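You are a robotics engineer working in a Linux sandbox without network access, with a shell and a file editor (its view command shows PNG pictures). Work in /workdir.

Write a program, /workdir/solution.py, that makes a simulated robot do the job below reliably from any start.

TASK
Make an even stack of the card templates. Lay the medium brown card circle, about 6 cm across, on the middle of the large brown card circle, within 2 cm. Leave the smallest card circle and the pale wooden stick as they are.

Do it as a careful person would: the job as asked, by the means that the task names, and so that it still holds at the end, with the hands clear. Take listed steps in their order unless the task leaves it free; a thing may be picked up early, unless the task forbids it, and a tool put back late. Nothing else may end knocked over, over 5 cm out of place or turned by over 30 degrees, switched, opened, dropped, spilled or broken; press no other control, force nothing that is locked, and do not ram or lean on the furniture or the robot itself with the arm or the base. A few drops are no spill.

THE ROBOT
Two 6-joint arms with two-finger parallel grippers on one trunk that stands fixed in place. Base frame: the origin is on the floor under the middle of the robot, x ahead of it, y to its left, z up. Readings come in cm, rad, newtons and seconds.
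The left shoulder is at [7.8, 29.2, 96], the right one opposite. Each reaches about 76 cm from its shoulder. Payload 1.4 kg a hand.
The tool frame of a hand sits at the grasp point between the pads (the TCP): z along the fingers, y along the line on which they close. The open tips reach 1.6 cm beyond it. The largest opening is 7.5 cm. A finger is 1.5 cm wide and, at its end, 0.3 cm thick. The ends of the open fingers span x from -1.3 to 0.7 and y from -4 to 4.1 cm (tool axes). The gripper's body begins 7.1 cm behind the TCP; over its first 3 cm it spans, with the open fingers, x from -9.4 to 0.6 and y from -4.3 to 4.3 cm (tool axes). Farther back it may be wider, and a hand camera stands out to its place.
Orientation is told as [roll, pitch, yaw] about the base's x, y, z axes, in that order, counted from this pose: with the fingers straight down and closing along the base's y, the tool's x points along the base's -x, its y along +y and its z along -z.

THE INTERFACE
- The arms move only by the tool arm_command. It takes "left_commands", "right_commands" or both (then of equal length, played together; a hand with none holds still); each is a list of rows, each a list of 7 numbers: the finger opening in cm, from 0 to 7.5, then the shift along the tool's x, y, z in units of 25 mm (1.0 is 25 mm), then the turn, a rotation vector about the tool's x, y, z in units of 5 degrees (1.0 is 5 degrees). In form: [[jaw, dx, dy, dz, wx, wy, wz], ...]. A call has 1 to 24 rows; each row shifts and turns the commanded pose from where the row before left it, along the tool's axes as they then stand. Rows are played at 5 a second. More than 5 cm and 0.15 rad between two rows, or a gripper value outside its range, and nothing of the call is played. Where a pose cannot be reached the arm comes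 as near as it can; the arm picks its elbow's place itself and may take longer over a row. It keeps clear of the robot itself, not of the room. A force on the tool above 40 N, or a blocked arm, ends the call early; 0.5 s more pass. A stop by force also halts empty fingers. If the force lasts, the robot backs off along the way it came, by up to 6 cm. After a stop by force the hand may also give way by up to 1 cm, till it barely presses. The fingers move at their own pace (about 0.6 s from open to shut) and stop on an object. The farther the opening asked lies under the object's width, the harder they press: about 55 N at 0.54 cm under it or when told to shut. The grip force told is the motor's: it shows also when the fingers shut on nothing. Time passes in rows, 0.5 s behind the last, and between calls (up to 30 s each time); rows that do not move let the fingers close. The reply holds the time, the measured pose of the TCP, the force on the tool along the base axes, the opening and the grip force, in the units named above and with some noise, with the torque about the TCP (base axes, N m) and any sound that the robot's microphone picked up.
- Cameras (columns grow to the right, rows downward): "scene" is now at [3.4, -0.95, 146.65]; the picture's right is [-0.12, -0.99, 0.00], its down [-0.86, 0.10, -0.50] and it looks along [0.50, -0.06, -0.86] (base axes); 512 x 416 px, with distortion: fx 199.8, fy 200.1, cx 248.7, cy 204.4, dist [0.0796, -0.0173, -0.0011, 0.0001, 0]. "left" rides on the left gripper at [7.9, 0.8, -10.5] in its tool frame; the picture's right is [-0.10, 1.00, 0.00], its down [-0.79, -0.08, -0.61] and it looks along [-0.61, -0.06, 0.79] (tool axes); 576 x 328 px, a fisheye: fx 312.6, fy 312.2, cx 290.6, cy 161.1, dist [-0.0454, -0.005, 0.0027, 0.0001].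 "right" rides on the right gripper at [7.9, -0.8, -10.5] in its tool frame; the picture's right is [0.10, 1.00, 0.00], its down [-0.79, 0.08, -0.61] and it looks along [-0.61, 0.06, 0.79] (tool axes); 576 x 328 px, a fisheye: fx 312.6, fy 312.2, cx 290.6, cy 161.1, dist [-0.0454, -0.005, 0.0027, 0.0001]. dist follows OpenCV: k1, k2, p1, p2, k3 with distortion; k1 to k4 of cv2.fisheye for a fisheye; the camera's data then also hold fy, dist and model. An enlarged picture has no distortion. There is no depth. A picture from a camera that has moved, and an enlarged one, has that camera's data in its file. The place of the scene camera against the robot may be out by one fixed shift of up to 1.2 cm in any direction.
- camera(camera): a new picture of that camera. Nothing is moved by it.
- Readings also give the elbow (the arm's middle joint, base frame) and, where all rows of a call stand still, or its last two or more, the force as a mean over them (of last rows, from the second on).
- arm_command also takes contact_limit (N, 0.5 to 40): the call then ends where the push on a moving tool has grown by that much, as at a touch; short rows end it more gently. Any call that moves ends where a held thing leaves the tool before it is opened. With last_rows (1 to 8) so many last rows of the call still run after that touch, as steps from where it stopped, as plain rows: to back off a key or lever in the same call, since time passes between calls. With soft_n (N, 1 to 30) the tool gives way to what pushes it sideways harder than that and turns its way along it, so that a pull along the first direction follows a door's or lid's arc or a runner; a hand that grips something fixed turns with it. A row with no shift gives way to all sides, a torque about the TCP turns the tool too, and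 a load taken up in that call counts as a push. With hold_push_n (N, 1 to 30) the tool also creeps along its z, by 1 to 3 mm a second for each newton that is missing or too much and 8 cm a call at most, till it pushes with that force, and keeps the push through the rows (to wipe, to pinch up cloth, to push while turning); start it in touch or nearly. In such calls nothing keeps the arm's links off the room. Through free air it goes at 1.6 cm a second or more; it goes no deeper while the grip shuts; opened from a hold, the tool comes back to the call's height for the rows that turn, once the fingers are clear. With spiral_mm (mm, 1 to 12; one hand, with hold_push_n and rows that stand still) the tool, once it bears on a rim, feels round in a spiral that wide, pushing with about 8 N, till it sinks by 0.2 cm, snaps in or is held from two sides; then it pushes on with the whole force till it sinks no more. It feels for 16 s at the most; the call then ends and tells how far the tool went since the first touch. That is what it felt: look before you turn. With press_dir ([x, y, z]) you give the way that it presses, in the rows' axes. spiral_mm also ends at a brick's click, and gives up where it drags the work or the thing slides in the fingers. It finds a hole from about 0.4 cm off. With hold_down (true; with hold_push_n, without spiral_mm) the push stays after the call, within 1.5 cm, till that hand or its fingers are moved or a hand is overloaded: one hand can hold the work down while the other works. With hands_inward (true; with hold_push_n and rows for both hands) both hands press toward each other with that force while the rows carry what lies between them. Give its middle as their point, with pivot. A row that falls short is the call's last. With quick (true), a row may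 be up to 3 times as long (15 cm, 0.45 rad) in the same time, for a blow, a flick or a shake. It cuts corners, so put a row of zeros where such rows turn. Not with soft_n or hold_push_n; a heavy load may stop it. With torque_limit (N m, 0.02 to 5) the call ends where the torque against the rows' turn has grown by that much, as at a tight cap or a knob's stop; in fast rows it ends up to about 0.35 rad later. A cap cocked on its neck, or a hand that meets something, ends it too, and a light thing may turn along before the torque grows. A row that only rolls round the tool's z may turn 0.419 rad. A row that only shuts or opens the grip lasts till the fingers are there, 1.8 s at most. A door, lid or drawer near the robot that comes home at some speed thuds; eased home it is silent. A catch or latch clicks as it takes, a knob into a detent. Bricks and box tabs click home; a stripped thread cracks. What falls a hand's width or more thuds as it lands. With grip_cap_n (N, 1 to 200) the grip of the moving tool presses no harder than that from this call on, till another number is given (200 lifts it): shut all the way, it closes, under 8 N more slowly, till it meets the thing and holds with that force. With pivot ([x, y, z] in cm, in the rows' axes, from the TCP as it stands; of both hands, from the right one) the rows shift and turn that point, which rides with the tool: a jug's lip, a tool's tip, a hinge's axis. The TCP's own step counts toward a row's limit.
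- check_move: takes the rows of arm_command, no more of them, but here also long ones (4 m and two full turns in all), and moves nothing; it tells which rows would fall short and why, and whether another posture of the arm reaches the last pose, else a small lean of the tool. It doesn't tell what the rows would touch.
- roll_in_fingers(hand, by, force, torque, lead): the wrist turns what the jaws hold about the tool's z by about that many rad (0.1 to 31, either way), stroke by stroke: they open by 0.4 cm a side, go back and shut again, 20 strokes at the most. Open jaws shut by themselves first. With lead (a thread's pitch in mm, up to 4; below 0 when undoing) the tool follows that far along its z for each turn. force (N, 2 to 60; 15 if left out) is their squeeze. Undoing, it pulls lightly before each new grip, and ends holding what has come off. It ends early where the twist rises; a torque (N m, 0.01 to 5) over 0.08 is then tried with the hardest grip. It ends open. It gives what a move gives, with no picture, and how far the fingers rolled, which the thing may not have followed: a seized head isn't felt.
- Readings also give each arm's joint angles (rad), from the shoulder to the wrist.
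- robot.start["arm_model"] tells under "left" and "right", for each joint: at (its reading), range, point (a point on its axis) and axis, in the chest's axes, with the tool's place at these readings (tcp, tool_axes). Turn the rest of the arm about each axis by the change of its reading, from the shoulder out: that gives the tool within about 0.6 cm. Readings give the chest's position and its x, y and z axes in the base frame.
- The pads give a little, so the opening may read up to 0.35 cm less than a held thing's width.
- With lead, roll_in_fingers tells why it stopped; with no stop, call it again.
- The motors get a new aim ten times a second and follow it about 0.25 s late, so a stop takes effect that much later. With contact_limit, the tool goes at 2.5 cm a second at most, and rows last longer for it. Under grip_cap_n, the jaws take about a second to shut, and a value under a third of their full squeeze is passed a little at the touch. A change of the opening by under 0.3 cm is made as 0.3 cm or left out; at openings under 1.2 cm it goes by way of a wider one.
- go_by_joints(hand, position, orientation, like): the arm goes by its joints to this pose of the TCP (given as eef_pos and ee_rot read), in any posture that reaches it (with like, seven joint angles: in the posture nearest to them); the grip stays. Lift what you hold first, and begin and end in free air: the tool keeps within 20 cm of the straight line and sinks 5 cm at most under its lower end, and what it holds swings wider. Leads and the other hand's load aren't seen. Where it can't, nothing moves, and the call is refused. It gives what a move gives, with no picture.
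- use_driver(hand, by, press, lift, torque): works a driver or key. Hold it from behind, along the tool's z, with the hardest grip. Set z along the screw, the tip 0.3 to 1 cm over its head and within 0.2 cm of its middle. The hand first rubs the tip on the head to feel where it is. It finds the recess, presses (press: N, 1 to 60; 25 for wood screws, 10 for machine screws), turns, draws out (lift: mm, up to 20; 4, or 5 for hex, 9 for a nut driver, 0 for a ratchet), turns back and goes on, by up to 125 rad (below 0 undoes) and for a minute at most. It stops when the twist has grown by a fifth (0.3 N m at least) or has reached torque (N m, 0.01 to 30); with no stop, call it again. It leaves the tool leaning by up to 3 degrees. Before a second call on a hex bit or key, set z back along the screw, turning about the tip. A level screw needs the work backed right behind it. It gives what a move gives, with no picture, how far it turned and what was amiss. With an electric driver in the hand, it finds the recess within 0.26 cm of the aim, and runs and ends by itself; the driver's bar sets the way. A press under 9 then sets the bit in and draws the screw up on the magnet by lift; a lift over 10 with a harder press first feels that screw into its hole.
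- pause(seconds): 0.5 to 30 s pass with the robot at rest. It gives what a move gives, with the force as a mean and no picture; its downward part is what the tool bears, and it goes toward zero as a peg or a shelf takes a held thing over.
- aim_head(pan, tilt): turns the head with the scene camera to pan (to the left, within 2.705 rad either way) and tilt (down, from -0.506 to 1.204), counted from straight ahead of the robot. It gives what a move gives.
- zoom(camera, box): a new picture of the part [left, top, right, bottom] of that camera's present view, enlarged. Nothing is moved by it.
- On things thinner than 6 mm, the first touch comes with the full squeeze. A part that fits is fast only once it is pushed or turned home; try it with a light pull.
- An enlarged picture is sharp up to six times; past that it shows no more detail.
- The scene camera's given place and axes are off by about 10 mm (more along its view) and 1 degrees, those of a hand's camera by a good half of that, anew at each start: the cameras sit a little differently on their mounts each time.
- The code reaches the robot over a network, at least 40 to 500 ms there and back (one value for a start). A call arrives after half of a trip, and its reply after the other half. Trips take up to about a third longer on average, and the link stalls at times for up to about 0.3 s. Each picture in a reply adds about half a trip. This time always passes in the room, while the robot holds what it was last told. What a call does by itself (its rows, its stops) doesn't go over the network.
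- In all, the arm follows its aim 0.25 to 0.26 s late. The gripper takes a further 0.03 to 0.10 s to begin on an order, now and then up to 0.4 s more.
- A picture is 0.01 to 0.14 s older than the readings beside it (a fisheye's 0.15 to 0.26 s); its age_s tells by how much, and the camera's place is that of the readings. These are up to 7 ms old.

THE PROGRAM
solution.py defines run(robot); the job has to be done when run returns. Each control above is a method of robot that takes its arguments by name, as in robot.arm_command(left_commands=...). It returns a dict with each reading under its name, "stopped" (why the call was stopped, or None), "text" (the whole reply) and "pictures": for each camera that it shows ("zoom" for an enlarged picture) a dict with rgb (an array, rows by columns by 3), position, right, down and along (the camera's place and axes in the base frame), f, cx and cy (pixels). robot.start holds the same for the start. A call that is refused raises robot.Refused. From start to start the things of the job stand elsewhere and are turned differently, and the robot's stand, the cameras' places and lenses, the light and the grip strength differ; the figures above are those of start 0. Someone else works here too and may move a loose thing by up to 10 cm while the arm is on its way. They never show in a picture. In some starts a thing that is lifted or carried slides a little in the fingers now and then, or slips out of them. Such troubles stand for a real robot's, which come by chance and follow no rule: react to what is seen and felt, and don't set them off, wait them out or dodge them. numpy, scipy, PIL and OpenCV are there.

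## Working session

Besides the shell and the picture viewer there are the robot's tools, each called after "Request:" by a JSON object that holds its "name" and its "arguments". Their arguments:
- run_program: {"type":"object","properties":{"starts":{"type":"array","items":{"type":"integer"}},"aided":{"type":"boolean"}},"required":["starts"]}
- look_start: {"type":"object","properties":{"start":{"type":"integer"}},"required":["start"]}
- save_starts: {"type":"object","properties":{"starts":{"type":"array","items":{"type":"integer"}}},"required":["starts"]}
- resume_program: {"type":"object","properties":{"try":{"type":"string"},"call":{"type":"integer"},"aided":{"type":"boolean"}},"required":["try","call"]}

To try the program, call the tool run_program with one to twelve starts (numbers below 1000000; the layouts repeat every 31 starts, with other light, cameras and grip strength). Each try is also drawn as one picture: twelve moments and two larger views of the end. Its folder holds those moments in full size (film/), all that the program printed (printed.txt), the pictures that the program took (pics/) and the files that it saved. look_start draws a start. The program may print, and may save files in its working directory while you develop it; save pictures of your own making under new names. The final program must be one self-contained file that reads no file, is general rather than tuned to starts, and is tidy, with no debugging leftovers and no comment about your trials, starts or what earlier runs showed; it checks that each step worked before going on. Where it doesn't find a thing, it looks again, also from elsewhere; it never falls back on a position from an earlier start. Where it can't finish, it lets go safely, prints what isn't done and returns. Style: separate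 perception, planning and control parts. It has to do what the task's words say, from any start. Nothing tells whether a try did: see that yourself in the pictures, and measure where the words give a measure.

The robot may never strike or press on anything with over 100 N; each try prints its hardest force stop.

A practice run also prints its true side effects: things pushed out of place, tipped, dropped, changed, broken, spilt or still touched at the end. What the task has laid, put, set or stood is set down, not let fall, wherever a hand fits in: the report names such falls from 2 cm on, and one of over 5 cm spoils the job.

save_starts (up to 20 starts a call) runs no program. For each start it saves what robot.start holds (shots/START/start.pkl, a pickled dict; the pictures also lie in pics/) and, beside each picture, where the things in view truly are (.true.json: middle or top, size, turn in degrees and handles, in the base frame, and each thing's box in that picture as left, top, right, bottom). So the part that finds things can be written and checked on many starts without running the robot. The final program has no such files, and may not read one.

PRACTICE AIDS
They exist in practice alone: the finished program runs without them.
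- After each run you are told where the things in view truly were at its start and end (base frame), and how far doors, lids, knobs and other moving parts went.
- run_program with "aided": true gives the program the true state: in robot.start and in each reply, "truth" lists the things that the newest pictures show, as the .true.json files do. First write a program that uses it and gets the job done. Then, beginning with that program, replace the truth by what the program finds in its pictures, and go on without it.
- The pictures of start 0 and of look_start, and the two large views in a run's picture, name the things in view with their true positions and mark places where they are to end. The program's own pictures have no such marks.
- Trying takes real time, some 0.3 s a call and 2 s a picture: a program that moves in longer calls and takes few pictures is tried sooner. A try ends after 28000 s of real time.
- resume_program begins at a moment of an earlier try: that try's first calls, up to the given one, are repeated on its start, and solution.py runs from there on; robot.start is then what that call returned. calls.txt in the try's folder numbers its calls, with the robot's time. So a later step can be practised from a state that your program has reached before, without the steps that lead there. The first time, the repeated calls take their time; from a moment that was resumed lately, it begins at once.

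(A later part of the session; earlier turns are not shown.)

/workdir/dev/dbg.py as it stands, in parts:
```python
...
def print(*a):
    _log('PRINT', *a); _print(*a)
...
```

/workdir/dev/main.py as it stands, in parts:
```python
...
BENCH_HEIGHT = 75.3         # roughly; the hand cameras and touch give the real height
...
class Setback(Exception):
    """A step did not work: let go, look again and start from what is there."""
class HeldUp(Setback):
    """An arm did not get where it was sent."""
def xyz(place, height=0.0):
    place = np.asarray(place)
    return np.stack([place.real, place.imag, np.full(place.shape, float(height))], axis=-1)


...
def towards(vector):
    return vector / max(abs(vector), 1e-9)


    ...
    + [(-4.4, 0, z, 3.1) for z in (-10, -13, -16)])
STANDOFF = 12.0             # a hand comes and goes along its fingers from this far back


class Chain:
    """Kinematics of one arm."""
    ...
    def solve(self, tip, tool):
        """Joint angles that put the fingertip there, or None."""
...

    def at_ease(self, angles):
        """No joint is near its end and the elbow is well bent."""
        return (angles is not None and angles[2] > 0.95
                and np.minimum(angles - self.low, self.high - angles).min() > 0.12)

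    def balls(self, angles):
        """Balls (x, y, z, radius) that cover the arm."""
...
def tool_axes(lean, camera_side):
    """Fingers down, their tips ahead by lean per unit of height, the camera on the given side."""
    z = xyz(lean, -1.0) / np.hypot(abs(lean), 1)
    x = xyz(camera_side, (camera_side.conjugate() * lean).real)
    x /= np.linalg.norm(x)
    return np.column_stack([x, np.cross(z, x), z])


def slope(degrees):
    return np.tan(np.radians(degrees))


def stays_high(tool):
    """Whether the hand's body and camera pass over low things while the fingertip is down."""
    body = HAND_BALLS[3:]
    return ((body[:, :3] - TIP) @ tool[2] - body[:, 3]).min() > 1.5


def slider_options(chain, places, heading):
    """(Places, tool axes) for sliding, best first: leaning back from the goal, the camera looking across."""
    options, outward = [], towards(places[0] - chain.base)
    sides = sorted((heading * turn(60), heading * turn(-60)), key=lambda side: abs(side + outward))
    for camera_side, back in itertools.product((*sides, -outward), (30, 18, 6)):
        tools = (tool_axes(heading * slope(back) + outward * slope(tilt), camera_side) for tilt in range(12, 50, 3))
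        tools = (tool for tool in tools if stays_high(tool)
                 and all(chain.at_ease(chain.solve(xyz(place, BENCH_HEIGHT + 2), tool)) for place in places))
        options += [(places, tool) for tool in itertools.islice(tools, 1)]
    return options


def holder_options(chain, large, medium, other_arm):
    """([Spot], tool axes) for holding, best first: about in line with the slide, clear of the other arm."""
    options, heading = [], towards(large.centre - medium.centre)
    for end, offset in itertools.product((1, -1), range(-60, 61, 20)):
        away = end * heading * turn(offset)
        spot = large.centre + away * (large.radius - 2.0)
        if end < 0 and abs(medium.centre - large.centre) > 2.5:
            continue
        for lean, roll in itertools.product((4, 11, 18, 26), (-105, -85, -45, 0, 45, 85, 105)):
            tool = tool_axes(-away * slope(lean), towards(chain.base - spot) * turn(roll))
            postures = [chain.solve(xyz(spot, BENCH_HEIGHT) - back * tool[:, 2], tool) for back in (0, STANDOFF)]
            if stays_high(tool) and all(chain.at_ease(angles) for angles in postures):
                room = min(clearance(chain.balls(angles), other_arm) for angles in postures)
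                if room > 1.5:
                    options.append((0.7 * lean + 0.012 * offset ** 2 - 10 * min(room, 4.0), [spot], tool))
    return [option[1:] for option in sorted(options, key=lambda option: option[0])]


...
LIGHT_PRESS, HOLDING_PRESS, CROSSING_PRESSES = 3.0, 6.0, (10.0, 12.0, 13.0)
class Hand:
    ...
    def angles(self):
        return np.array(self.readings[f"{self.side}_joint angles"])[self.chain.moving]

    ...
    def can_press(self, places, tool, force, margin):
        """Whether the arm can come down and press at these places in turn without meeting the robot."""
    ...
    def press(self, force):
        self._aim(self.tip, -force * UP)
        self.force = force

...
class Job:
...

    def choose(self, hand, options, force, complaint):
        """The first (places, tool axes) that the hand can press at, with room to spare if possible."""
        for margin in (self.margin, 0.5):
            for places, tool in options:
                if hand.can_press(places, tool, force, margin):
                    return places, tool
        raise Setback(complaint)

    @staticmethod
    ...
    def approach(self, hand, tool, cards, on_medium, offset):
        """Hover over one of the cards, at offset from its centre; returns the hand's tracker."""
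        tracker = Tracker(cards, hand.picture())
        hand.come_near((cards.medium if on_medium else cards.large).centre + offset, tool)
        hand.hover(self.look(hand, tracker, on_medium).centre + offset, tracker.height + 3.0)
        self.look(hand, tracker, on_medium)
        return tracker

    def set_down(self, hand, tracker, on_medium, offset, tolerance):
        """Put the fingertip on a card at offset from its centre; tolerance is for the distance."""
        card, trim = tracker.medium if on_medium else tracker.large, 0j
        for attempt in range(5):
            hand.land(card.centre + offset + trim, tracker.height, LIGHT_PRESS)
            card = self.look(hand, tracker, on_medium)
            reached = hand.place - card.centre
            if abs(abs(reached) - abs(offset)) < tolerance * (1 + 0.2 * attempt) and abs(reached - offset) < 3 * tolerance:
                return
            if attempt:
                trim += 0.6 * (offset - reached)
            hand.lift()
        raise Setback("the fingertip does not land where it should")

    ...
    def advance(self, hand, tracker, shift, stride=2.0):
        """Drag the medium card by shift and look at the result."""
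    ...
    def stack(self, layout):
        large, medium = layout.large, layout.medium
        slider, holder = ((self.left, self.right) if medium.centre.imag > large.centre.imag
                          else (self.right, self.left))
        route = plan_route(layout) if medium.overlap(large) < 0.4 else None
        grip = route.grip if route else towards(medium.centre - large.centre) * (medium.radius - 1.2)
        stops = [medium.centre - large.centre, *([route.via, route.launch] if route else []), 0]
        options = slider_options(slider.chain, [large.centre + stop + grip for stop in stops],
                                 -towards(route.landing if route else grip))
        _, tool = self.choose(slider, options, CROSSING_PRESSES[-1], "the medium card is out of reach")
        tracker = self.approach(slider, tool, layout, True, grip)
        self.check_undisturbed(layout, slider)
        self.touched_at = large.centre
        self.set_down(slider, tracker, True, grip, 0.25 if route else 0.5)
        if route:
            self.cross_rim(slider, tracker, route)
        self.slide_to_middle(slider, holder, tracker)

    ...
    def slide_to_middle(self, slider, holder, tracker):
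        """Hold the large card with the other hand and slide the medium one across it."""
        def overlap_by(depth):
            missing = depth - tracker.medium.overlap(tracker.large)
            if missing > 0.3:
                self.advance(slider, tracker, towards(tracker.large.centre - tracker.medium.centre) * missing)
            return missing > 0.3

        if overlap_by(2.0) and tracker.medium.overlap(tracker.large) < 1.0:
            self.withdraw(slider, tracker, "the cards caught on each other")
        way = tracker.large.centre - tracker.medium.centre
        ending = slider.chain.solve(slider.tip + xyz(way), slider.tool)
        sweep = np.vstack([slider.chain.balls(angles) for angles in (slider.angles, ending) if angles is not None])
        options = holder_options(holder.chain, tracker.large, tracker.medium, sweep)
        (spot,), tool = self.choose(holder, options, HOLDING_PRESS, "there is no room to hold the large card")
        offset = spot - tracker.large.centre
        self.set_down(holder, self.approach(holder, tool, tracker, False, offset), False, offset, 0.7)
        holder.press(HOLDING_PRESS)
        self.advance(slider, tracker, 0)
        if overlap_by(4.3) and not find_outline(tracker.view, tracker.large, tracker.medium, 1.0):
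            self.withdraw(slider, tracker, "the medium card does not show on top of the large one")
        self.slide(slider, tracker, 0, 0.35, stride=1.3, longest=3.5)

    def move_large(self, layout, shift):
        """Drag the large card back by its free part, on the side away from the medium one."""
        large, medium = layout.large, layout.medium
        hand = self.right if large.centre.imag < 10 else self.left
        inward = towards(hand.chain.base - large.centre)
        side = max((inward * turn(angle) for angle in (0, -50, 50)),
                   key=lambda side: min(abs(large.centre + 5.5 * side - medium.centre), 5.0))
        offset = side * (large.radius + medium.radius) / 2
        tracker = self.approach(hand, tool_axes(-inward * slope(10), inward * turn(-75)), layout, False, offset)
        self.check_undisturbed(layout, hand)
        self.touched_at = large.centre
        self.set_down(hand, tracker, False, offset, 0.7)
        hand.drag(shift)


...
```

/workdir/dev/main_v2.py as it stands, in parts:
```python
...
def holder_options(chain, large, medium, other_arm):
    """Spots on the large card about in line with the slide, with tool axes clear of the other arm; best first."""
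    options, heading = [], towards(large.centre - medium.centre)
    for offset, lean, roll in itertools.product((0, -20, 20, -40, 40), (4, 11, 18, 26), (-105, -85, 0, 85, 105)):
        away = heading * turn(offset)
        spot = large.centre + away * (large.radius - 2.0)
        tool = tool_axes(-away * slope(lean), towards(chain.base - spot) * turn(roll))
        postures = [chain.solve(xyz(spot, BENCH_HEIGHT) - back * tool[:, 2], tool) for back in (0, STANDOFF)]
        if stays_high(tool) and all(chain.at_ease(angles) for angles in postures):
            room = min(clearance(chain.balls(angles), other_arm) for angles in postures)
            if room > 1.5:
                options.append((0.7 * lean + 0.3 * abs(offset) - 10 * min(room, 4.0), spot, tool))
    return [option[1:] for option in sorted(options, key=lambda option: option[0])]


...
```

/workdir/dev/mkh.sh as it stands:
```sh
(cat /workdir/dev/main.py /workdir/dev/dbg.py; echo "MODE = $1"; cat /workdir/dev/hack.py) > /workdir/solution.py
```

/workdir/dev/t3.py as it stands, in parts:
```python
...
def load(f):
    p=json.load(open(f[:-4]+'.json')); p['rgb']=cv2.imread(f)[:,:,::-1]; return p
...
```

Request:
{"name": "run_program", "arguments": {"starts": [31,36], "aided": true}}

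```text
start 31: the program ran to its end; ended at 118 s after 102 calls; force stops 0; side effects: none; picture: runs/031_start31/film.png
truly, at the start (base frame, cm): medium card circle middle [55.5, -0.7, 75.3], its own corners [[53.3, 1.5, 75.3], [53.3, -2.8, 75.3], [57.7, -2.8, 75.3], [57.7, 1.5, 75.3]], 100% lying open; large card circle middle [43.0, -10.0, 75.3], its own corners [[37.3, -4.3, 75.3], [37.3, -15.7, 75.3], [48.7, -15.7, 75.3], [48.7, -4.3, 75.3]], 100% lying open; wooden stuffing stick middle [61.3, -8.5, 75.9], turned 71.0 degrees; small card circle middle [59.6, -6.1, 75.3], its own corners [[58.2, -4.7, 75.3], [58.2, -7.5, 75.3], [60.9, -7.5, 75.3], [60.9, -4.7, 75.3]], 100% lying open; lilac felt sheet middle [41.4, 11.4, 75.4], its own corners [[31.8, 22.4, 75.3], [29.7, 0.8, 75.1], [50.6, -1.7, 75.4], [49.8, 24.8, 75.4]], 100% lying open; pink felt sheet middle [42.2, 22.8, 75.4], its own corners [[30.7, 31.0, 75.1], [29.6, 17.8, 75.1], [49.0, 10.4, 75.5], [52.0, 37.1, 75.2]], 100% lying open; cutting mat middle [49.6, 5.6, 75.1], turned -90.0 degrees; metal ruler middle [46.1, -23.3, 75.1], turned 14.0 degrees; pink felt circle middle [32.8, -33.0, 75.1], its own corners [[30.7, -30.9, 75.1], [30.7, -35.1, 75.1], [34.9, -35.1, 75.1], [34.9, -30.9, 75.1]], 100% lying open; short pencil middle [54.5, 9.5, 75.7], turned -78.0 degrees; pink felt circle middle [40.0, -32.5, 75.1], its own corners [[37.9, -30.4, 75.1], [37.9, -34.6, 75.1], [42.1, -34.6, 75.1], [42.1, -30.4, 75.1]], 100% lying open; small white felt dot middle [46.5, -33.5, 75.1], its own corners [[45.1, -32.1, 75.1], [45.1, -34.9, 75.1], [47.9, -34.9, 75.1], [47.9, -32.1, 75.1]], 100% lying open; lilac felt circle middle [32.8, -40.0, 75.1], its own corners [[30.7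, -37.9, 75.1], [30.7, -42.1, 75.1], [34.9, -42.1, 75.1], [34.9, -37.9, 75.1]], 100% lying open; purple felt offcut middle [60.6, 17.2, 75.5], its own corners [[57.3, 27.8, 75.4], [55.4, 7.1, 75.4], [67.5, 3.7, 75.4], [60.2, 30.2, 75.3]], 100% lying open; lilac felt circle middle [40.0, -39.5, 75.1], its own corners [[37.9, -37.4, 75.1], [37.9, -41.6, 75.1], [42.1, -41.6, 75.1], [42.1, -37.4, 75.1]], 100% lying open; blue felt offcut middle [47.1, 41.1, 75.1], its own corners [[37.7, 36.6, 75.1], [35.5, 31.8, 75.1], [53.6, 33.7, 75.1], [54.7, 59.1, 75.1]], 100% lying open
truly, at the end (base frame, cm): medium card circle middle [42.6, -9.9, 75.4], its own corners [[40.7, -7.6, 75.4], [40.3, -11.8, 75.4], [44.6, -12.2, 75.4], [45.0, -7.9, 75.4]], 100% lying open; large card circle middle [42.7, -10.0, 75.3], its own corners [[36.9, -4.4, 75.3], [37.1, -15.8, 75.3], [48.6, -15.6, 75.3], [48.4, -4.2, 75.3]], 100% lying open; wooden stuffing stick middle [61.3, -8.5, 75.9], turned 71.0 degrees; small card circle middle [59.5, -6.1, 75.3], its own corners [[58.2, -4.8, 75.3], [58.2, -7.5, 75.3], [60.9, -7.5, 75.3], [60.9, -4.8, 75.3]], 100% lying open; pink felt circle middle [32.8, -33.0, 75.1], its own corners [[30.7, -30.9, 75.1], [30.7, -35.1, 75.1], [34.9, -35.1, 75.1], [34.9, -30.9, 75.1]], 100% lying open; lilac felt circle middle [32.8, -40.0, 75.1], its own corners [[30.7, -37.9, 75.1], [30.7, -42.1, 75.1], [34.9, -42.1, 75.1], [34.9, -37.9, 75.1]], 100% lying open; pink felt circle middle [40.0, -32.5, 75.1], its own corners [[37.9, -30.4, 75.1], [37.9, -34.6, 75.1], [42.1, -34.6, 75.1], [42.1, -30.4, 75.1]], 100% lying open; small purple felt dot middle [32.0, -46.0, 75.1], its own corners [[30.6, -44.6, 75.1], [30.6, -47.4, 75.1], [33.4, -47.4, 75.1], [33.4,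 -44.6, 75.1]], 100% lying open; lilac felt circle middle [40.0, -39.5, 75.1], its own corners [[37.9, -37.4, 75.1], [37.9, -41.6, 75.1], [42.1, -41.6, 75.1], [42.1, -37.4, 75.1]], 100% lying open; pink felt sheet middle [42.2, 22.8, 75.4], its own corners [[30.7, 31.0, 75.1], [29.6, 17.8, 75.1], [49.0, 10.4, 75.5], [52.0, 37.1, 75.2]], 100% lying open; coral felt flower middle [38.8, -46.8, 75.1], its own corners [[37.1, -44.5, 75.1], [36.0, -47.7, 75.1], [41.5, -47.7, 75.1], [40.5, -44.5, 75.1]], 100% lying open; small white felt dot middle [46.5, -33.5, 75.1], its own corners [[45.1, -32.1, 75.1], [45.1, -34.9, 75.1], [47.9, -34.9, 75.1], [47.9, -32.1, 75.1]], 100% lying open; pink felt flower middle [33.0, -52.0, 75.1], its own corners [[31.3, -49.7, 75.1], [30.2, -52.9, 75.1], [35.7, -52.9, 75.1], [34.7, -49.7, 75.1]], 100% lying open; metal ruler middle [46.1, -23.3, 75.1], turned 14.0 degrees; blue felt offcut middle [47.1, 41.1, 75.1], its own corners [[37.7, 36.6, 75.1], [35.5, 31.8, 75.1], [53.6, 33.7, 75.1], [54.7, 59.1, 75.1]], 100% lying open; light felt leaf middle [46.5, -42.1, 75.1], its own corners [[45.1, -39.6, 75.1], [45.8, -43.4, 75.1], [47.8, -44.5, 75.1], [47.2, -40.6, 75.1]], 100% lying open
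truly, parts that move: doll leg turns from -12 (shut) to 85 (open) degrees: -0 at the start, -0 to -0 on the way, -0 at the end; compass leg turns from 8 (shut) to 90 (open) degrees: 48.1 at the start, 48.1 to 48.1 on the way, 48.1 at the end
Setback: the left hand cannot reach that far.
The medium card lies 0.3 cm from the middle of the large one.

start 36: the program ran to its end; ended at 200 s after 136 calls; force stops 0; side effects: none; picture: runs/031_start36/film.png
truly, at the start (base frame, cm): medium card circle middle [45.5, -0.7, 75.3], its own corners [[43.3, 1.5, 75.3], [43.3, -2.8, 75.3], [47.7, -2.8, 75.3], [47.7, 1.5, 75.3]], 100% lying open; large card circle middle [33.0, -10.0, 75.3], its own corners [[27.3, -4.3, 75.3], [27.3, -15.7, 75.3], [38.7, -15.7, 75.3], [38.7, -4.3, 75.3]], 100% lying open; wooden stuffing stick middle [50.2, -12.8, 75.9], turned 165.0 degrees; small card circle middle [49.6, -6.1, 75.3], its own corners [[48.2, -4.7, 75.3], [48.2, -7.5, 75.3], [50.9, -7.5, 75.3], [50.9, -4.7, 75.3]], 100% lying open; metal ruler middle [36.1, -23.3, 75.1], turned 14.0 degrees; cutting mat middle [39.6, 5.6, 75.1], turned -90.0 degrees; lilac felt sheet middle [31.4, 11.4, 75.4], its own corners [[21.8, 22.4, 75.3], [19.7, 0.8, 75.1], [40.6, -1.7, 75.4], [39.8, 24.8, 75.4]], 100% lying open; pink felt sheet middle [32.2, 22.8, 75.4], its own corners [[20.7, 31.0, 75.1], [19.6, 17.8, 75.1], [39.0, 10.4, 75.5], [42.0, 37.1, 75.2]], 100% lying open; small white felt dot middle [36.5, -33.5, 75.1], its own corners [[35.1, -32.1, 75.1], [35.1, -34.9, 75.1], [37.9, -34.9, 75.1], [37.9, -32.1, 75.1]], 100% lying open; pink felt circle middle [30.0, -32.5, 75.1], its own corners [[27.9, -30.4, 75.1], [27.9, -34.6, 75.1], [32.1,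 -34.6, 75.1], [32.1, -30.4, 75.1]], 100% lying open; short pencil middle [44.5, 9.5, 75.7], turned -78.0 degrees; pink felt circle middle [22.8, -33.0, 75.1], its own corners [[20.7, -30.9, 75.1], [20.7, -35.1, 75.1], [24.9, -35.1, 75.1], [24.9, -30.9, 75.1]], 100% lying open; doll bonnet middle [51.0, -37.4, 75.8], its own corners [[45.6, -31.6, 75.1], [45.6, -43.4, 75.1], [56.4, -43.4, 75.1], [56.4, -31.6, 75.1]], 94% lying open; lilac felt circle middle [30.0, -39.5, 75.1], its own corners [[27.9, -37.4, 75.1], [27.9, -41.6, 75.1], [32.1, -41.6, 75.1], [32.1, -37.4, 75.1]], 100% lying open; purple felt offcut middle [50.6, 17.2, 75.5], its own corners [[47.3, 27.8, 75.4], [45.4, 7.1, 75.4], [57.5, 3.7, 75.4], [50.2, 30.2, 75.3]], 100% lying open; light felt leaf middle [36.5, -42.1, 75.1], its own corners [[35.1, -39.5, 75.1], [35.8, -43.4, 75.1], [37.8, -44.5, 75.1], [37.2, -40.6, 75.1]], 100% lying open
truly, at the end (base frame, cm): medium card circle middle [33.0, -9.9, 75.4], its own corners [[30.5, -8.0, 75.4], [31.1, -12.3, 75.4], [35.4, -11.7, 75.4], [34.8, -7.5, 75.4]], 100% lying open; large card circle middle [32.8, -10.0, 75.3], its own corners [[27.0, -4.3, 75.3], [27.1, -15.7, 75.3], [38.6, -15.7, 75.3], [38.5, -4.2, 75.3]], 100% lying open; wooden stuffing stick middle [50.2, -12.8, 75.9], turned 165.0 degrees; small card circle middle [49.5, -6.1, 75.3], its own corners [[48.2, -4.8, 75.3], [48.2, -7.5, 75.3], [50.9, -7.5, 75.3], [50.9, -4.8, 75.3]], 100% lying open; pink felt circle middle [30.0, -32.5, 75.1], its own corners [[27.9, -30.4, 75.1], [27.9, -34.6, 75.1], [32.1, -34.6, 75.1], [32.1, -30.4, 75.1]], 100% lying open; pink felt circle middle [22.8, -33.0, 75.1], its own corners [[20.7, -30.9, 75.1], [20.7, -35.1, 75.1], [24.9, -35.1, 75.1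], [24.9, -30.9, 75.1]], 100% lying open; lilac felt circle middle [30.0, -39.5, 75.1], its own corners [[27.9, -37.4, 75.1], [27.9, -41.6, 75.1], [32.1, -41.6, 75.1], [32.1, -37.4, 75.1]], 100% lying open; lilac felt circle middle [22.8, -40.0, 75.1], its own corners [[20.7, -37.9, 75.1], [20.7, -42.1, 75.1], [24.9, -42.1, 75.1], [24.9, -37.9, 75.1]], 100% lying open; small white felt dot middle [36.5, -33.5, 75.1], its own corners [[35.1, -32.1, 75.1], [35.1, -34.9, 75.1], [37.9, -34.9, 75.1], [37.9, -32.1, 75.1]], 100% lying open; pink felt sheet middle [32.2, 22.8, 75.4], its own corners [[20.7, 31.0, 75.1], [19.6, 17.8, 75.1], [39.0, 10.4, 75.5], [42.0, 37.1, 75.2]], 100% lying open; metal ruler middle [36.1, -23.3, 75.1], turned 14.0 degrees; blue felt offcut middle [37.1, 41.1, 75.1], its own corners [[27.7, 36.6, 75.1], [25.5, 31.8, 75.1], [43.6, 33.7, 75.1], [44.7, 59.1, 75.1]], 100% lying open; light felt leaf middle [36.5, -42.1, 75.1], its own corners [[35.1, -39.5, 75.1], [35.8, -43.4, 75.1], [37.8, -44.5, 75.1], [37.2, -40.6, 75.1]], 100% lying open; small purple felt dot middle [22.0, -46.0, 75.1], its own corners [[20.6, -44.6, 75.1], [20.6, -47.4, 75.1], [23.4, -47.4, 75.1], [23.4, -44.6, 75.1]], 100% lying open; coral felt flower middle [28.8, -46.8, 75.1], its own corners [[27.1, -44.5, 75.1], [26.0, -47.7, 75.1], [31.5, -47.7, 75.1], [30.5, -44.5, 75.1]], 100% lying open; doll leg middle [47.4, 34.6, 77.1], turned to -0.0 degrees (shut -12.0, open 85.0)
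truly, parts that move: doll leg turns from -12 (shut) to 85 (open) degrees: -0 at the start, -0 to -0 on the way, -0 at the end; doll ear turns from -60 (shut) to 60 (open) degrees: 0.1 at the start, 0.1 to 0.1 on the way, 0.1 at the end; near doll arm turns from -40 (shut) to 170 (open) degrees: 0 at the start, 0 to 0 on the way, 0 at the end; compass leg turns from 8 (shut) to 90 (open) degrees: 48.1 at the start, 48.1 to 48.1 on the way, 48.1 at the end
Setback: something was moved.
The medium card lies 0.2 cm from the middle of the large one.
```

```bash
cd /workdir; ls shots | head -30; cat > dev/t15.py <<'EOF'
import sys, pickle, numpy as np, time
sys.path.insert(0,'dev'); import main as m
st=pickle.load(open('shots/0/start.pkl','rb'))
ch={s:m.Chain(st,s) for s in ('left','right')}
for L in (43-15j,43-5j,38-10j,33-15j,33+0j):
    row=[]
    for d in (0,10,10j,-10j,7+7j,7-7j,-7+7j):
        M=L+12.5+9.3j+d
        side=m.towards(M-L); grip=side*2.4
        places=[M+grip,L+side*11.6+grip,L+grip]
        row.append(f"{d}:"+'/'.join(str(len(m.slider_options(ch[s],places,-side))) for s in ('left','right')))
    print(L,row)
EOF
python dev/t15.py
```

```text
0
1
10
11
12
13
14
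15
2
3
4
5
6
7
8
9
(43-15j) ['0:5/9', '10:0/0', '10j:6/6', '(-0-10j):0/9', '(7+7j):2/1', '(7-7j):0/6', '(-7+7j):6/8']
(43-5j) ['0:6/5', '10:0/0', '10j:6/0', '(-0-10j):4/8', '(7+7j):6/0', '(7-7j):0/3', '(-7+7j):6/6']
(38-10j) ['0:6/9', '10:2/2', '10j:6/6', '(-0-10j):5/9', '(7+7j):6/2', '(7-7j):0/8', '(-7+7j):6/9']
(33-15j) ['0:6/9', '10:4/9', '10j:6/9', '(-0-10j):4/9', '(7+7j):6/8', '(7-7j):0/9', '(-7+7j):6/9']
(33+0j) ['0:6/9', '10:6/2', '10j:6/2', '(-0-10j):8/8', '(7+7j):6/0', '(7-7j):8/8', '(-7+7j):6/8']
```

```bash
cd /workdir; python - <<'EOF'
p='dev/main.py'; s=open(p).read()
s=s.replace('''    def at_ease(self, angles):
        """No joint is near its end and the elbow is well bent."""
        return (angles is not None and angles[2] > 0.95
''','''    def at_ease(self, angles, bend=WELL_BENT):
        """No joint is near its end and the elbow is bent at least this much."""
        return (angles is not None and angles[2] > bend
''')
s=s.replace('''STANDOFF = 12.0             # a hand comes and goes along its fingers from this far back
''','''STANDOFF = 12.0             # a hand comes and goes along its fingers from this far back
WELL_BENT, STRETCHED = 0.95, 0.5        # elbow angles
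''')
s=s.replace('''def slider_options(chain, places, heading):
    """(Places, tool axes) for sliding, best first: leaning back from the goal, the camera looking across."""
    options, outward = [], towards(places[0] - chain.base)
''','''def slider_options(chain, places, heading, bend):
    """Tool axes for sliding, best first: leaning back from the goal, the camera looking across."""
    options, outward = [], towards(places[0] - chain.base)
''')
s=s.replace('''        tools = (tool_axes(heading * slope(back) + outward * slope(tilt), camera_side) for tilt in range(12, 50, 3))
        tools = (tool for tool in tools if stays_high(tool)
                 and all(chain.at_ease(chain.solve(xyz(place, BENCH_HEIGHT + 2), tool)) for place in places))
        options += [(places, tool) for tool in itertools.islice(tools, 1)]
    return options
''','''        for tilt in range(12, 50, 3):
            tool = tool_axes(heading * slope(back) + outward * slope(tilt), camera_side)
            postures = (chain.solve(xyz(place, BENCH_HEIGHT + 2), tool) for place in places)
            if stays_high(tool) and all(chain.at_ease(angles, bend) for angles in postures):
                options.append(tool)
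                break
    return options
''')
s=s.replace('''    """([Spot], tool axes) for holding,''','''    """(Spot, tool axes) for holding,''')
s=s.replace("10 * min(room, 4.0), [spot], tool))","10 * min(room, 4.0), spot, tool))")
s=s.replace('''    def choose(self, hand, options, force, complaint):
        """The first (places, tool axes) that the hand can press at, with room to spare if possible."""
        for margin in (self.margin, 0.5):
            for places, tool in options:
                if hand.can_press(places, tool, force, margin):
                    return places, tool
        raise Setback(complaint)
''','''    def choose(self, hand, options, force):
        """The first (places, tool axes) that the hand can press at, with room to spare if possible."""
        for margin in (self.margin, 0.5):
            for places, tool in options:
                if hand.can_press(places, tool, force, margin):
                    return places, tool
        return None

    def choose_slider(self, places, heading):
        """The hand that slides, its tool axes, and the hand that is left to hold."""
        hands = (self.left, self.right) if places[0].imag > places[-1].imag else (self.right, self.left)
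        for bend, (slider, holder) in itertools.product((WELL_BENT, STRETCHED), (hands, hands[::-1])):
            options = [(places, tool) for tool in slider_options(slider.chain, places, heading, bend)]
            choice = self.choose(slider, options, CROSSING_PRESSES[-1])
            if choice:
                return slider, choice[1], holder
        raise Setback("the medium card is out of reach")
''')
s=s.replace('''        slider, holder = ((self.left, self.right) if medium.centre.imag > large.centre.imag
                          else (self.right, self.left))
''','')
s=s.replace('''        options = slider_options(slider.chain, [large.centre + stop + grip for stop in stops],
                                 -towards(route.landing if route else grip))
        _, tool = self.choose(slider, options, CROSSING_PRESSES[-1], "the medium card is out of reach")
''','''        slider, tool, holder = self.choose_slider([large.centre + stop + grip for stop in stops],
                                                  -towards(route.landing if route else grip))
''')
s=s.replace('''        way = tracker.large.centre - tracker.medium.centre
        ending = slider.chain.solve(slider.tip + xyz(way), slider.tool)
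        sweep = np.vstack([slider.chain.balls(angles) for angles in (slider.angles, ending) if angles is not None])
        options = holder_options(holder.chain, tracker.large, tracker.medium, sweep)
        (spot,), tool = self.choose(holder, options, HOLDING_PRESS, "there is no room to hold the large card")
        offset = spot - tracker.large.centre
        self.set_down(holder, self.approach(holder, tool, tracker, False, offset), False, offset, 0.7)
        holder.press(HOLDING_PRESS)
        self.advance(slider, tracker, 0)
''','''        self.hold_large(holder, slider, tracker)
        self.advance(slider, tracker, 0)
''')
s=s.replace('''    def move_large(self, layout, shift):''','''    def hold_large(self, holder, slider, cards):
        """Press on the large card, clear of the sliding arm from here to the middle."""
        ending = slider.chain.solve(slider.tip + xyz(cards.large.centre - cards.medium.centre), slider.tool)
        sweep = np.vstack([slider.chain.balls(angles) for angles in (slider.angles, ending) if angles is not None])
        options = [([spot], tool) for spot, tool in holder_options(holder.chain, cards.large, cards.medium, sweep)]
        choice = self.choose(holder, options, HOLDING_PRESS)
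        if not choice:
            raise HeldUp("there is no room to hold the large card")
        (spot,), tool = choice
        offset = spot - cards.large.centre
        self.set_down(holder, self.approach(holder, tool, cards, False, offset), False, offset, 0.7)
        holder.press(HOLDING_PRESS)

    def move_large(self, layout, shift):''')
s=s.replace('raise HeldUp("there is no room to hold','raise Setback("there is no room to hold')
s=s.replace('''            if abs(abs(reached) - abs(offset)) < tolerance * (1 + 0.2 * attempt) and abs(reached - offset) < 3 * tolerance:
                return
''','''            radial_miss = abs(abs(reached) - abs(offset))
            if radial_miss < tolerance * (1 + 0.2 * attempt) and abs(reached - offset) < 3 * tolerance:
                return
''')
open(p,'w').write(s)
p='dev/t15.py'; s=open(p).read()
s=s.replace("-side))) for s in ('left','right')","-side,b))) for b in (0.95,0.5) for s in ('left','right')")
open(p,'w').write(s)
EOF
python dev/t15.py; bash dev/mkh.sh "('large', -2-3j)"; python -c "import solution"
```

```text
(43-15j) ['0:5/9/6/9', '10:0/0/0/4', '10j:6/6/6/7', '(-0-10j):0/9/0/9', '(7+7j):2/1/6/3', '(7-7j):0/6/0/8', '(-7+7j):6/8/6/8']
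(43-5j) ['0:6/5/6/7', '10:0/0/2/0', '10j:6/0/6/1', '(-0-10j):4/8/6/8', '(7+7j):6/0/6/0', '(7-7j):0/3/1/6', '(-7+7j):6/6/6/8']
(38-10j) ['0:6/9/6/9', '10:2/2/4/6', '10j:6/6/6/8', '(-0-10j):5/9/7/9', '(7+7j):6/2/6/5', '(7-7j):0/8/4/9', '(-7+7j):6/9/6/9']
(33-15j) ['0:6/9/6/9', '10:4/9/6/9', '10j:6/9/6/9', '(-0-10j):4/9/7/9', '(7+7j):6/8/6/9', '(7-7j):0/9/4/9', '(-7+7j):6/9/6/9']
(33+0j) ['0:6/9/6/9', '10:6/2/6/5', '10j:6/2/6/5', '(-0-10j):8/8/8/8', '(7+7j):6/0/6/2', '(7-7j):8/8/8/9', '(-7+7j):6/8/6/9']
```

Request:
{"name": "run_program", "arguments": {"starts": [32,38], "aided": true}}

```text
start 32: the program ran to its end; ended at 309 s after 312 calls; force stops 0; side effects: none; picture: runs/032_start32/film.png
truly, at the start (base frame, cm): medium card circle middle [45.5, -5.7, 75.3], its own corners [[43.3, -3.5, 75.3], [43.3, -7.8, 75.3], [47.6, -7.8, 75.3], [47.7, -3.5, 75.3]], 100% lying open; large card circle middle [33.0, -15.0, 75.3], its own corners [[27.3, -9.3, 75.3], [27.3, -20.7, 75.3], [38.7, -20.7, 75.3], [38.7, -9.3, 75.3]], 100% lying open; wooden stuffing stick middle [54.2, -9.8, 75.9], turned 89.0 degrees; small card circle middle [49.6, -11.1, 75.3], its own corners [[48.2, -9.7, 75.3], [48.2, -12.5, 75.3], [50.9, -12.5, 75.3], [50.9, -9.7, 75.3]], 100% lying open; lilac felt sheet middle [31.4, 6.4, 75.4], its own corners [[21.8, 17.4, 75.3], [19.7, -4.2, 75.1], [40.6, -6.7, 75.4], [39.8, 19.8, 75.4]], 100% lying open; pink felt sheet middle [32.2, 17.8, 75.4], its own corners [[20.7, 26.0, 75.1], [19.6, 12.8, 75.1], [39.0, 5.4, 75.5], [42.0, 32.1, 75.2]], 100% lying open; metal ruler middle [36.1, -28.3, 75.1], turned 14.0 degrees; cutting mat middle [39.6, 0.6, 75.1], turned -90.0 degrees; short pencil middle [44.5, 4.5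, 75.7], turned -78.0 degrees; pink felt circle middle [30.0, -37.5, 75.1], its own corners [[27.9, -35.4, 75.1], [27.9, -39.6, 75.1], [32.1, -39.6, 75.1], [32.1, -35.4, 75.1]], 100% lying open; pink felt circle middle [22.8, -38.0, 75.1], its own corners [[20.7, -35.9, 75.1], [20.7, -40.1, 75.1], [24.9, -40.1, 75.1], [24.9, -35.9, 75.1]], 100% lying open; small white felt dot middle [36.5, -38.5, 75.1], its own corners [[35.1, -37.1, 75.1], [35.1, -39.9, 75.1], [37.9, -39.9, 75.1], [37.9, -37.1, 75.1]], 100% lying open; purple felt offcut middle [50.6, 12.2, 75.5], its own corners [[47.3, 22.8, 75.4], [45.4, 2.1, 75.4], [57.5, -1.3, 75.4], [50.2, 25.2, 75.3]], 100% lying open; lilac felt circle middle [30.0, -44.5, 75.1], its own corners [[27.9, -42.4, 75.1], [27.9, -46.6, 75.1], [32.1, -46.6, 75.1], [32.1, -42.4, 75.1]], 100% lying open; lilac felt circle middle [22.8, -45.0, 75.1], its own corners [[20.7, -42.9, 75.1], [20.7, -47.1, 75.1], [24.9, -47.1, 75.1], [24.9, -42.9, 75.1]], 100% lying open; doll leg middle [47.4, 29.6, 77.1], turned to -0.0 degrees (shut -12.0, open 85.0)
truly, at the end (base frame, cm): medium card circle middle [30.6, -17.7, 75.4], its own corners [[28.0, -16.2, 75.4], [29.1, -20.3, 75.4], [33.3, -19.2, 75.4], [32.2, -15.0, 75.4]], 100% lying open; large card circle middle [30.6, -17.8, 75.3], its own corners [[25.1, -11.9, 75.3], [24.7, -23.3, 75.3], [36.1, -23.7, 75.3], [36.5, -12.2, 75.3]], 100% lying open; wooden stuffing stick middle [54.2, -9.8, 75.9], turned 89.0 degrees; small card circle middle [49.5, -11.1, 75.3], its own corners [[48.1, -9.7, 75.3], [48.1, -12.5, 75.3], [50.9, -12.5, 75.3], [50.9, -9.7, 75.3]], 100% lying open; pink felt circle middle [30.0, -37.5, 75.1], its own corners [[27.9, -35.4, 75.1], [27.9, -39.6, 75.1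], [32.1, -39.6, 75.1], [32.1, -35.4, 75.1]], 100% lying open; pink felt circle middle [22.8, -38.0, 75.1], its own corners [[20.7, -35.9, 75.1], [20.7, -40.1, 75.1], [24.9, -40.1, 75.1], [24.9, -35.9, 75.1]], 100% lying open; metal ruler middle [36.1, -28.3, 75.1], turned 14.0 degrees; blue felt offcut middle [37.1, 36.1, 75.1], its own corners [[27.6, 31.6, 75.1], [25.5, 26.8, 75.1], [43.6, 28.7, 75.1], [44.7, 54.1, 75.1]], 100% lying open; small white felt dot middle [36.5, -38.5, 75.1], its own corners [[35.1, -37.1, 75.1], [35.1, -39.9, 75.1], [37.9, -39.9, 75.1], [37.9, -37.1, 75.1]], 100% lying open; lilac felt circle middle [30.0, -44.5, 75.1], its own corners [[27.9, -42.4, 75.1], [27.9, -46.6, 75.1], [32.1, -46.6, 75.1], [32.1, -42.4, 75.1]], 100% lying open; doll ear middle [49.5, 49.0, 97.3], turned to 1.1 degrees (shut -60.0, open 60.0); lilac felt circle middle [22.8, -45.0, 75.1], its own corners [[20.7, -42.9, 75.1], [20.7, -47.1, 75.1], [24.9, -47.1, 75.1], [24.9, -42.9, 75.1]], 100% lying open; pink felt sheet middle [32.2, 17.8, 75.4], its own corners [[20.7, 26.0, 75.1], [19.6, 12.8, 75.1], [39.0, 5.5, 75.5], [41.9, 32.2, 75.2]], 100% lying open; rolled felt strip middle [35.7, 46.9, 76.3], its own corners [[37.3, 46.2, 77.4], [36.4, 45.6, 75.2], [34.5, 48.0, 75.4], [35.3, 48.6, 77.5]], 30% lying open; near doll arm middle [46.5, 44.5, 81.7], turned to 0.0 degrees (shut -40.0, open 170.0); doll leg middle [47.4, 29.6, 77.1], turned to -0.0 degrees (shut -12.0, open 85.0)
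truly, parts that move: doll leg turns from -12 (shut) to 85 (open) degrees: -0 at the start, -0 to -0 on the way, -0 at the end; doll ear turns from -60 (shut) to 60 (open) degrees: 0.1 at the start, 0.1 to 0.1 on the way, 0.1 at the end; near doll arm turns from -40 (shut) to 170 (open) degrees: 0 at the start, 0 to 0 on the way, 0 at the end; doll ear turns from -60 (shut) to 60 (open) degrees: 0.1 at the start, 0.1 to 0.1 on the way, 0.1 at the end; doll ear turns from -60 (shut) to 60 (open) degrees: 0.1 at the start, 0.1 to 1.1 on the way, 1.1 at the end; compass leg turns from 8 (shut) to 90 (open) degrees: 48.1 at the start, 48.1 to 48.1 on the way, 48.1 at the end
Setback: something was moved.
Setback: the medium card does not show on top of the large one.
Setback: the fingertip is not on the surface.
Setback: the fingertip is not on the surface.
Setback: the fingertip has slipped off the medium card.
The medium card lies 0.3 cm from the middle of the large one.

start 38: the program ran to its end; ended at 140 s after 135 calls; force stops 0; side effects: none; picture: runs/032_start38/film.png
truly, at the start (base frame, cm): medium card circle middle [45.5, -5.7, 75.3], its own corners [[43.3, -3.5, 75.3], [43.3, -7.8, 75.3], [47.6, -7.8, 75.3], [47.7, -3.5, 75.3]], 100% lying open; large card circle middle [33.0, -15.0, 75.3], its own corners [[27.3, -9.3, 75.3], [27.3, -20.7, 75.3], [38.7, -20.7, 75.3], [38.7, -9.3, 75.3]], 100% lying open; wooden stuffing stick middle [48.0, -13.8, 75.9], turned -163.0 degrees; small card circle middle [49.6, -11.1, 75.3], its own corners [[48.2, -9.7, 75.3], [48.2, -12.5, 75.3], [50.9, -12.5, 75.3], [50.9, -9.7, 75.3]], 100% lying open; metal ruler middle [36.1, -28.3, 75.1], turned 14.0 degrees; lilac felt sheet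 middle [31.4, 6.4, 75.4], its own corners [[21.8, 17.4, 75.3], [19.7, -4.2, 75.1], [40.6, -6.7, 75.4], [39.8, 19.8, 75.4]], 100% lying open; cutting mat middle [39.6, 0.6, 75.1], turned -90.0 degrees; pink felt sheet middle [32.2, 17.8, 75.4], its own corners [[20.7, 26.0, 75.1], [19.6, 12.8, 75.1], [39.0, 5.4, 75.5], [42.0, 32.1, 75.2]], 100% lying open; pink felt circle middle [30.0, -37.5, 75.1], its own corners [[27.9, -35.4, 75.1], [27.9, -39.6, 75.1], [32.1, -39.6, 75.1], [32.1, -35.4, 75.1]], 100% lying open; short pencil middle [44.5, 4.5, 75.7], turned -78.0 degrees; small white felt dot middle [36.5, -38.5, 75.1], its own corners [[35.1, -37.1, 75.1], [35.1, -39.9, 75.1], [37.9, -39.9, 75.1], [37.9, -37.1, 75.1]], 100% lying open; pink felt circle middle [22.8, -38.0, 75.1], its own corners [[20.7, -35.9, 75.1], [20.7, -40.1, 75.1], [24.9, -40.1, 75.1], [24.9, -35.9, 75.1]], 100% lying open; lilac felt circle middle [30.0, -44.5, 75.1], its own corners [[27.9, -42.4, 75.1], [27.9, -46.6, 75.1], [32.1, -46.6, 75.1], [32.1, -42.4, 75.1]], 100% lying open; purple felt offcut middle [50.6, 12.2, 75.5], its own corners [[47.3, 22.8, 75.4], [45.4, 2.1, 75.4], [57.5, -1.3, 75.4], [50.2, 25.2, 75.3]], 100% lying open; doll bonnet middle [51.0, -42.4, 75.8], its own corners [[45.6, -36.6, 75.1], [45.6, -48.4, 75.1], [56.4, -48.4, 75.1], [56.4, -36.6, 75.1]], 94% lying open; light felt leaf middle [36.5, -47.1, 75.1], its own corners [[35.1, -44.5, 75.1], [35.8, -48.4, 75.1], [37.8, -49.5, 75.1], [37.2, -45.6, 75.1]], 100% lying open
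truly, at the end (base frame, cm): medium card circle middle [30.7, -17.8, 75.4], its own corners [[28.3, -15.9, 75.4], [28.8, -20.2, 75.4], [33.1, -19.7, 75.4], [32.6, -15.4, 75.4]], 100% lying open; large card circle middle [30.6, -17.9, 75.3], its own corners [[24.5, -12.6, 75.3], [25.4, -24.0, 75.3], [36.8, -23.2, 75.3], [35.9, -11.7, 75.3]], 100% lying open; wooden stuffing stick middle [48.0, -13.8, 75.9], turned -163.0 degrees; small card circle middle [49.6, -11.1, 75.3], its own corners [[48.2, -9.7, 75.3], [48.2, -12.5, 75.3], [50.9, -12.5, 75.3], [50.9, -9.7, 75.3]], 100% lying open; pink felt circle middle [30.0, -37.5, 75.1], its own corners [[27.9, -35.4, 75.1], [27.9, -39.6, 75.1], [32.1, -39.6, 75.1], [32.1, -35.4, 75.1]], 100% lying open; pink felt circle middle [22.8, -38.0, 75.1], its own corners [[20.7, -35.9, 75.1], [20.7, -40.1, 75.1], [24.9, -40.1, 75.1], [24.9, -35.9, 75.1]], 100% lying open; metal ruler middle [36.1, -28.3, 75.1], turned 14.0 degrees; blue felt offcut middle [37.1, 36.1, 75.1], its own corners [[27.6, 31.6, 75.1], [25.5, 26.8, 75.1], [43.6, 28.7, 75.1], [44.7, 54.1, 75.1]], 100% lying open; small white felt dot middle [36.5, -38.5, 75.1], its own corners [[35.1, -37.1, 75.1], [35.1, -39.9, 75.1], [37.9, -39.9, 75.1], [37.9, -37.1, 75.1]], 100% lying open; lilac felt circle middle [30.0, -44.5, 75.1], its own corners [[27.9, -42.4, 75.1], [27.9, -46.6, 75.1], [32.1, -46.6, 75.1], [32.1, -42.4, 75.1]], 100% lying open; doll ear middle [49.5, 49.0, 97.3], turned to 0.9 degrees (shut -60.0, open 60.0); lilac felt circle middle [22.8, -45.0, 75.1], its own corners [[20.7, -42.9, 75.1], [20.7, -47.1, 75.1], [24.9, -47.1, 75.1], [24.9, -42.9, 75.1]], 100% lying open; pink felt sheet middle [32.2, 17.8, 75.4], its own corners [[20.7, 26.0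, 75.1], [19.6, 12.8, 75.1], [39.0, 5.4, 75.5], [42.0, 32.1, 75.2]], 100% lying open; rolled felt strip middle [35.7, 46.9, 76.3], its own corners [[37.3, 46.2, 77.4], [36.4, 45.6, 75.2], [34.5, 48.0, 75.4], [35.3, 48.6, 77.5]], 30% lying open; near doll arm middle [46.5, 44.5, 81.7], turned to 0.0 degrees (shut -40.0, open 170.0); doll leg middle [47.4, 29.6, 77.1], turned to -0.0 degrees (shut -12.0, open 85.0)
truly, parts that move: doll ear turns from -60 (shut) to 60 (open) degrees: 0.1 at the start, 0.1 to 0.9 on the way, 0.9 at the end; near doll arm turns from -40 (shut) to 170 (open) degrees: 0 at the start, 0 to 0 on the way, 0 at the end; doll leg turns from -12 (shut) to 85 (open) degrees: -0 at the start, -0 to -0 on the way, -0 at the end; compass leg turns from 8 (shut) to 90 (open) degrees: 48.1 at the start, 48.1 to 48.1 on the way, 48.1 at the end
Setback: something was moved.
The medium card lies 0.2 cm from the middle of the large one.
```

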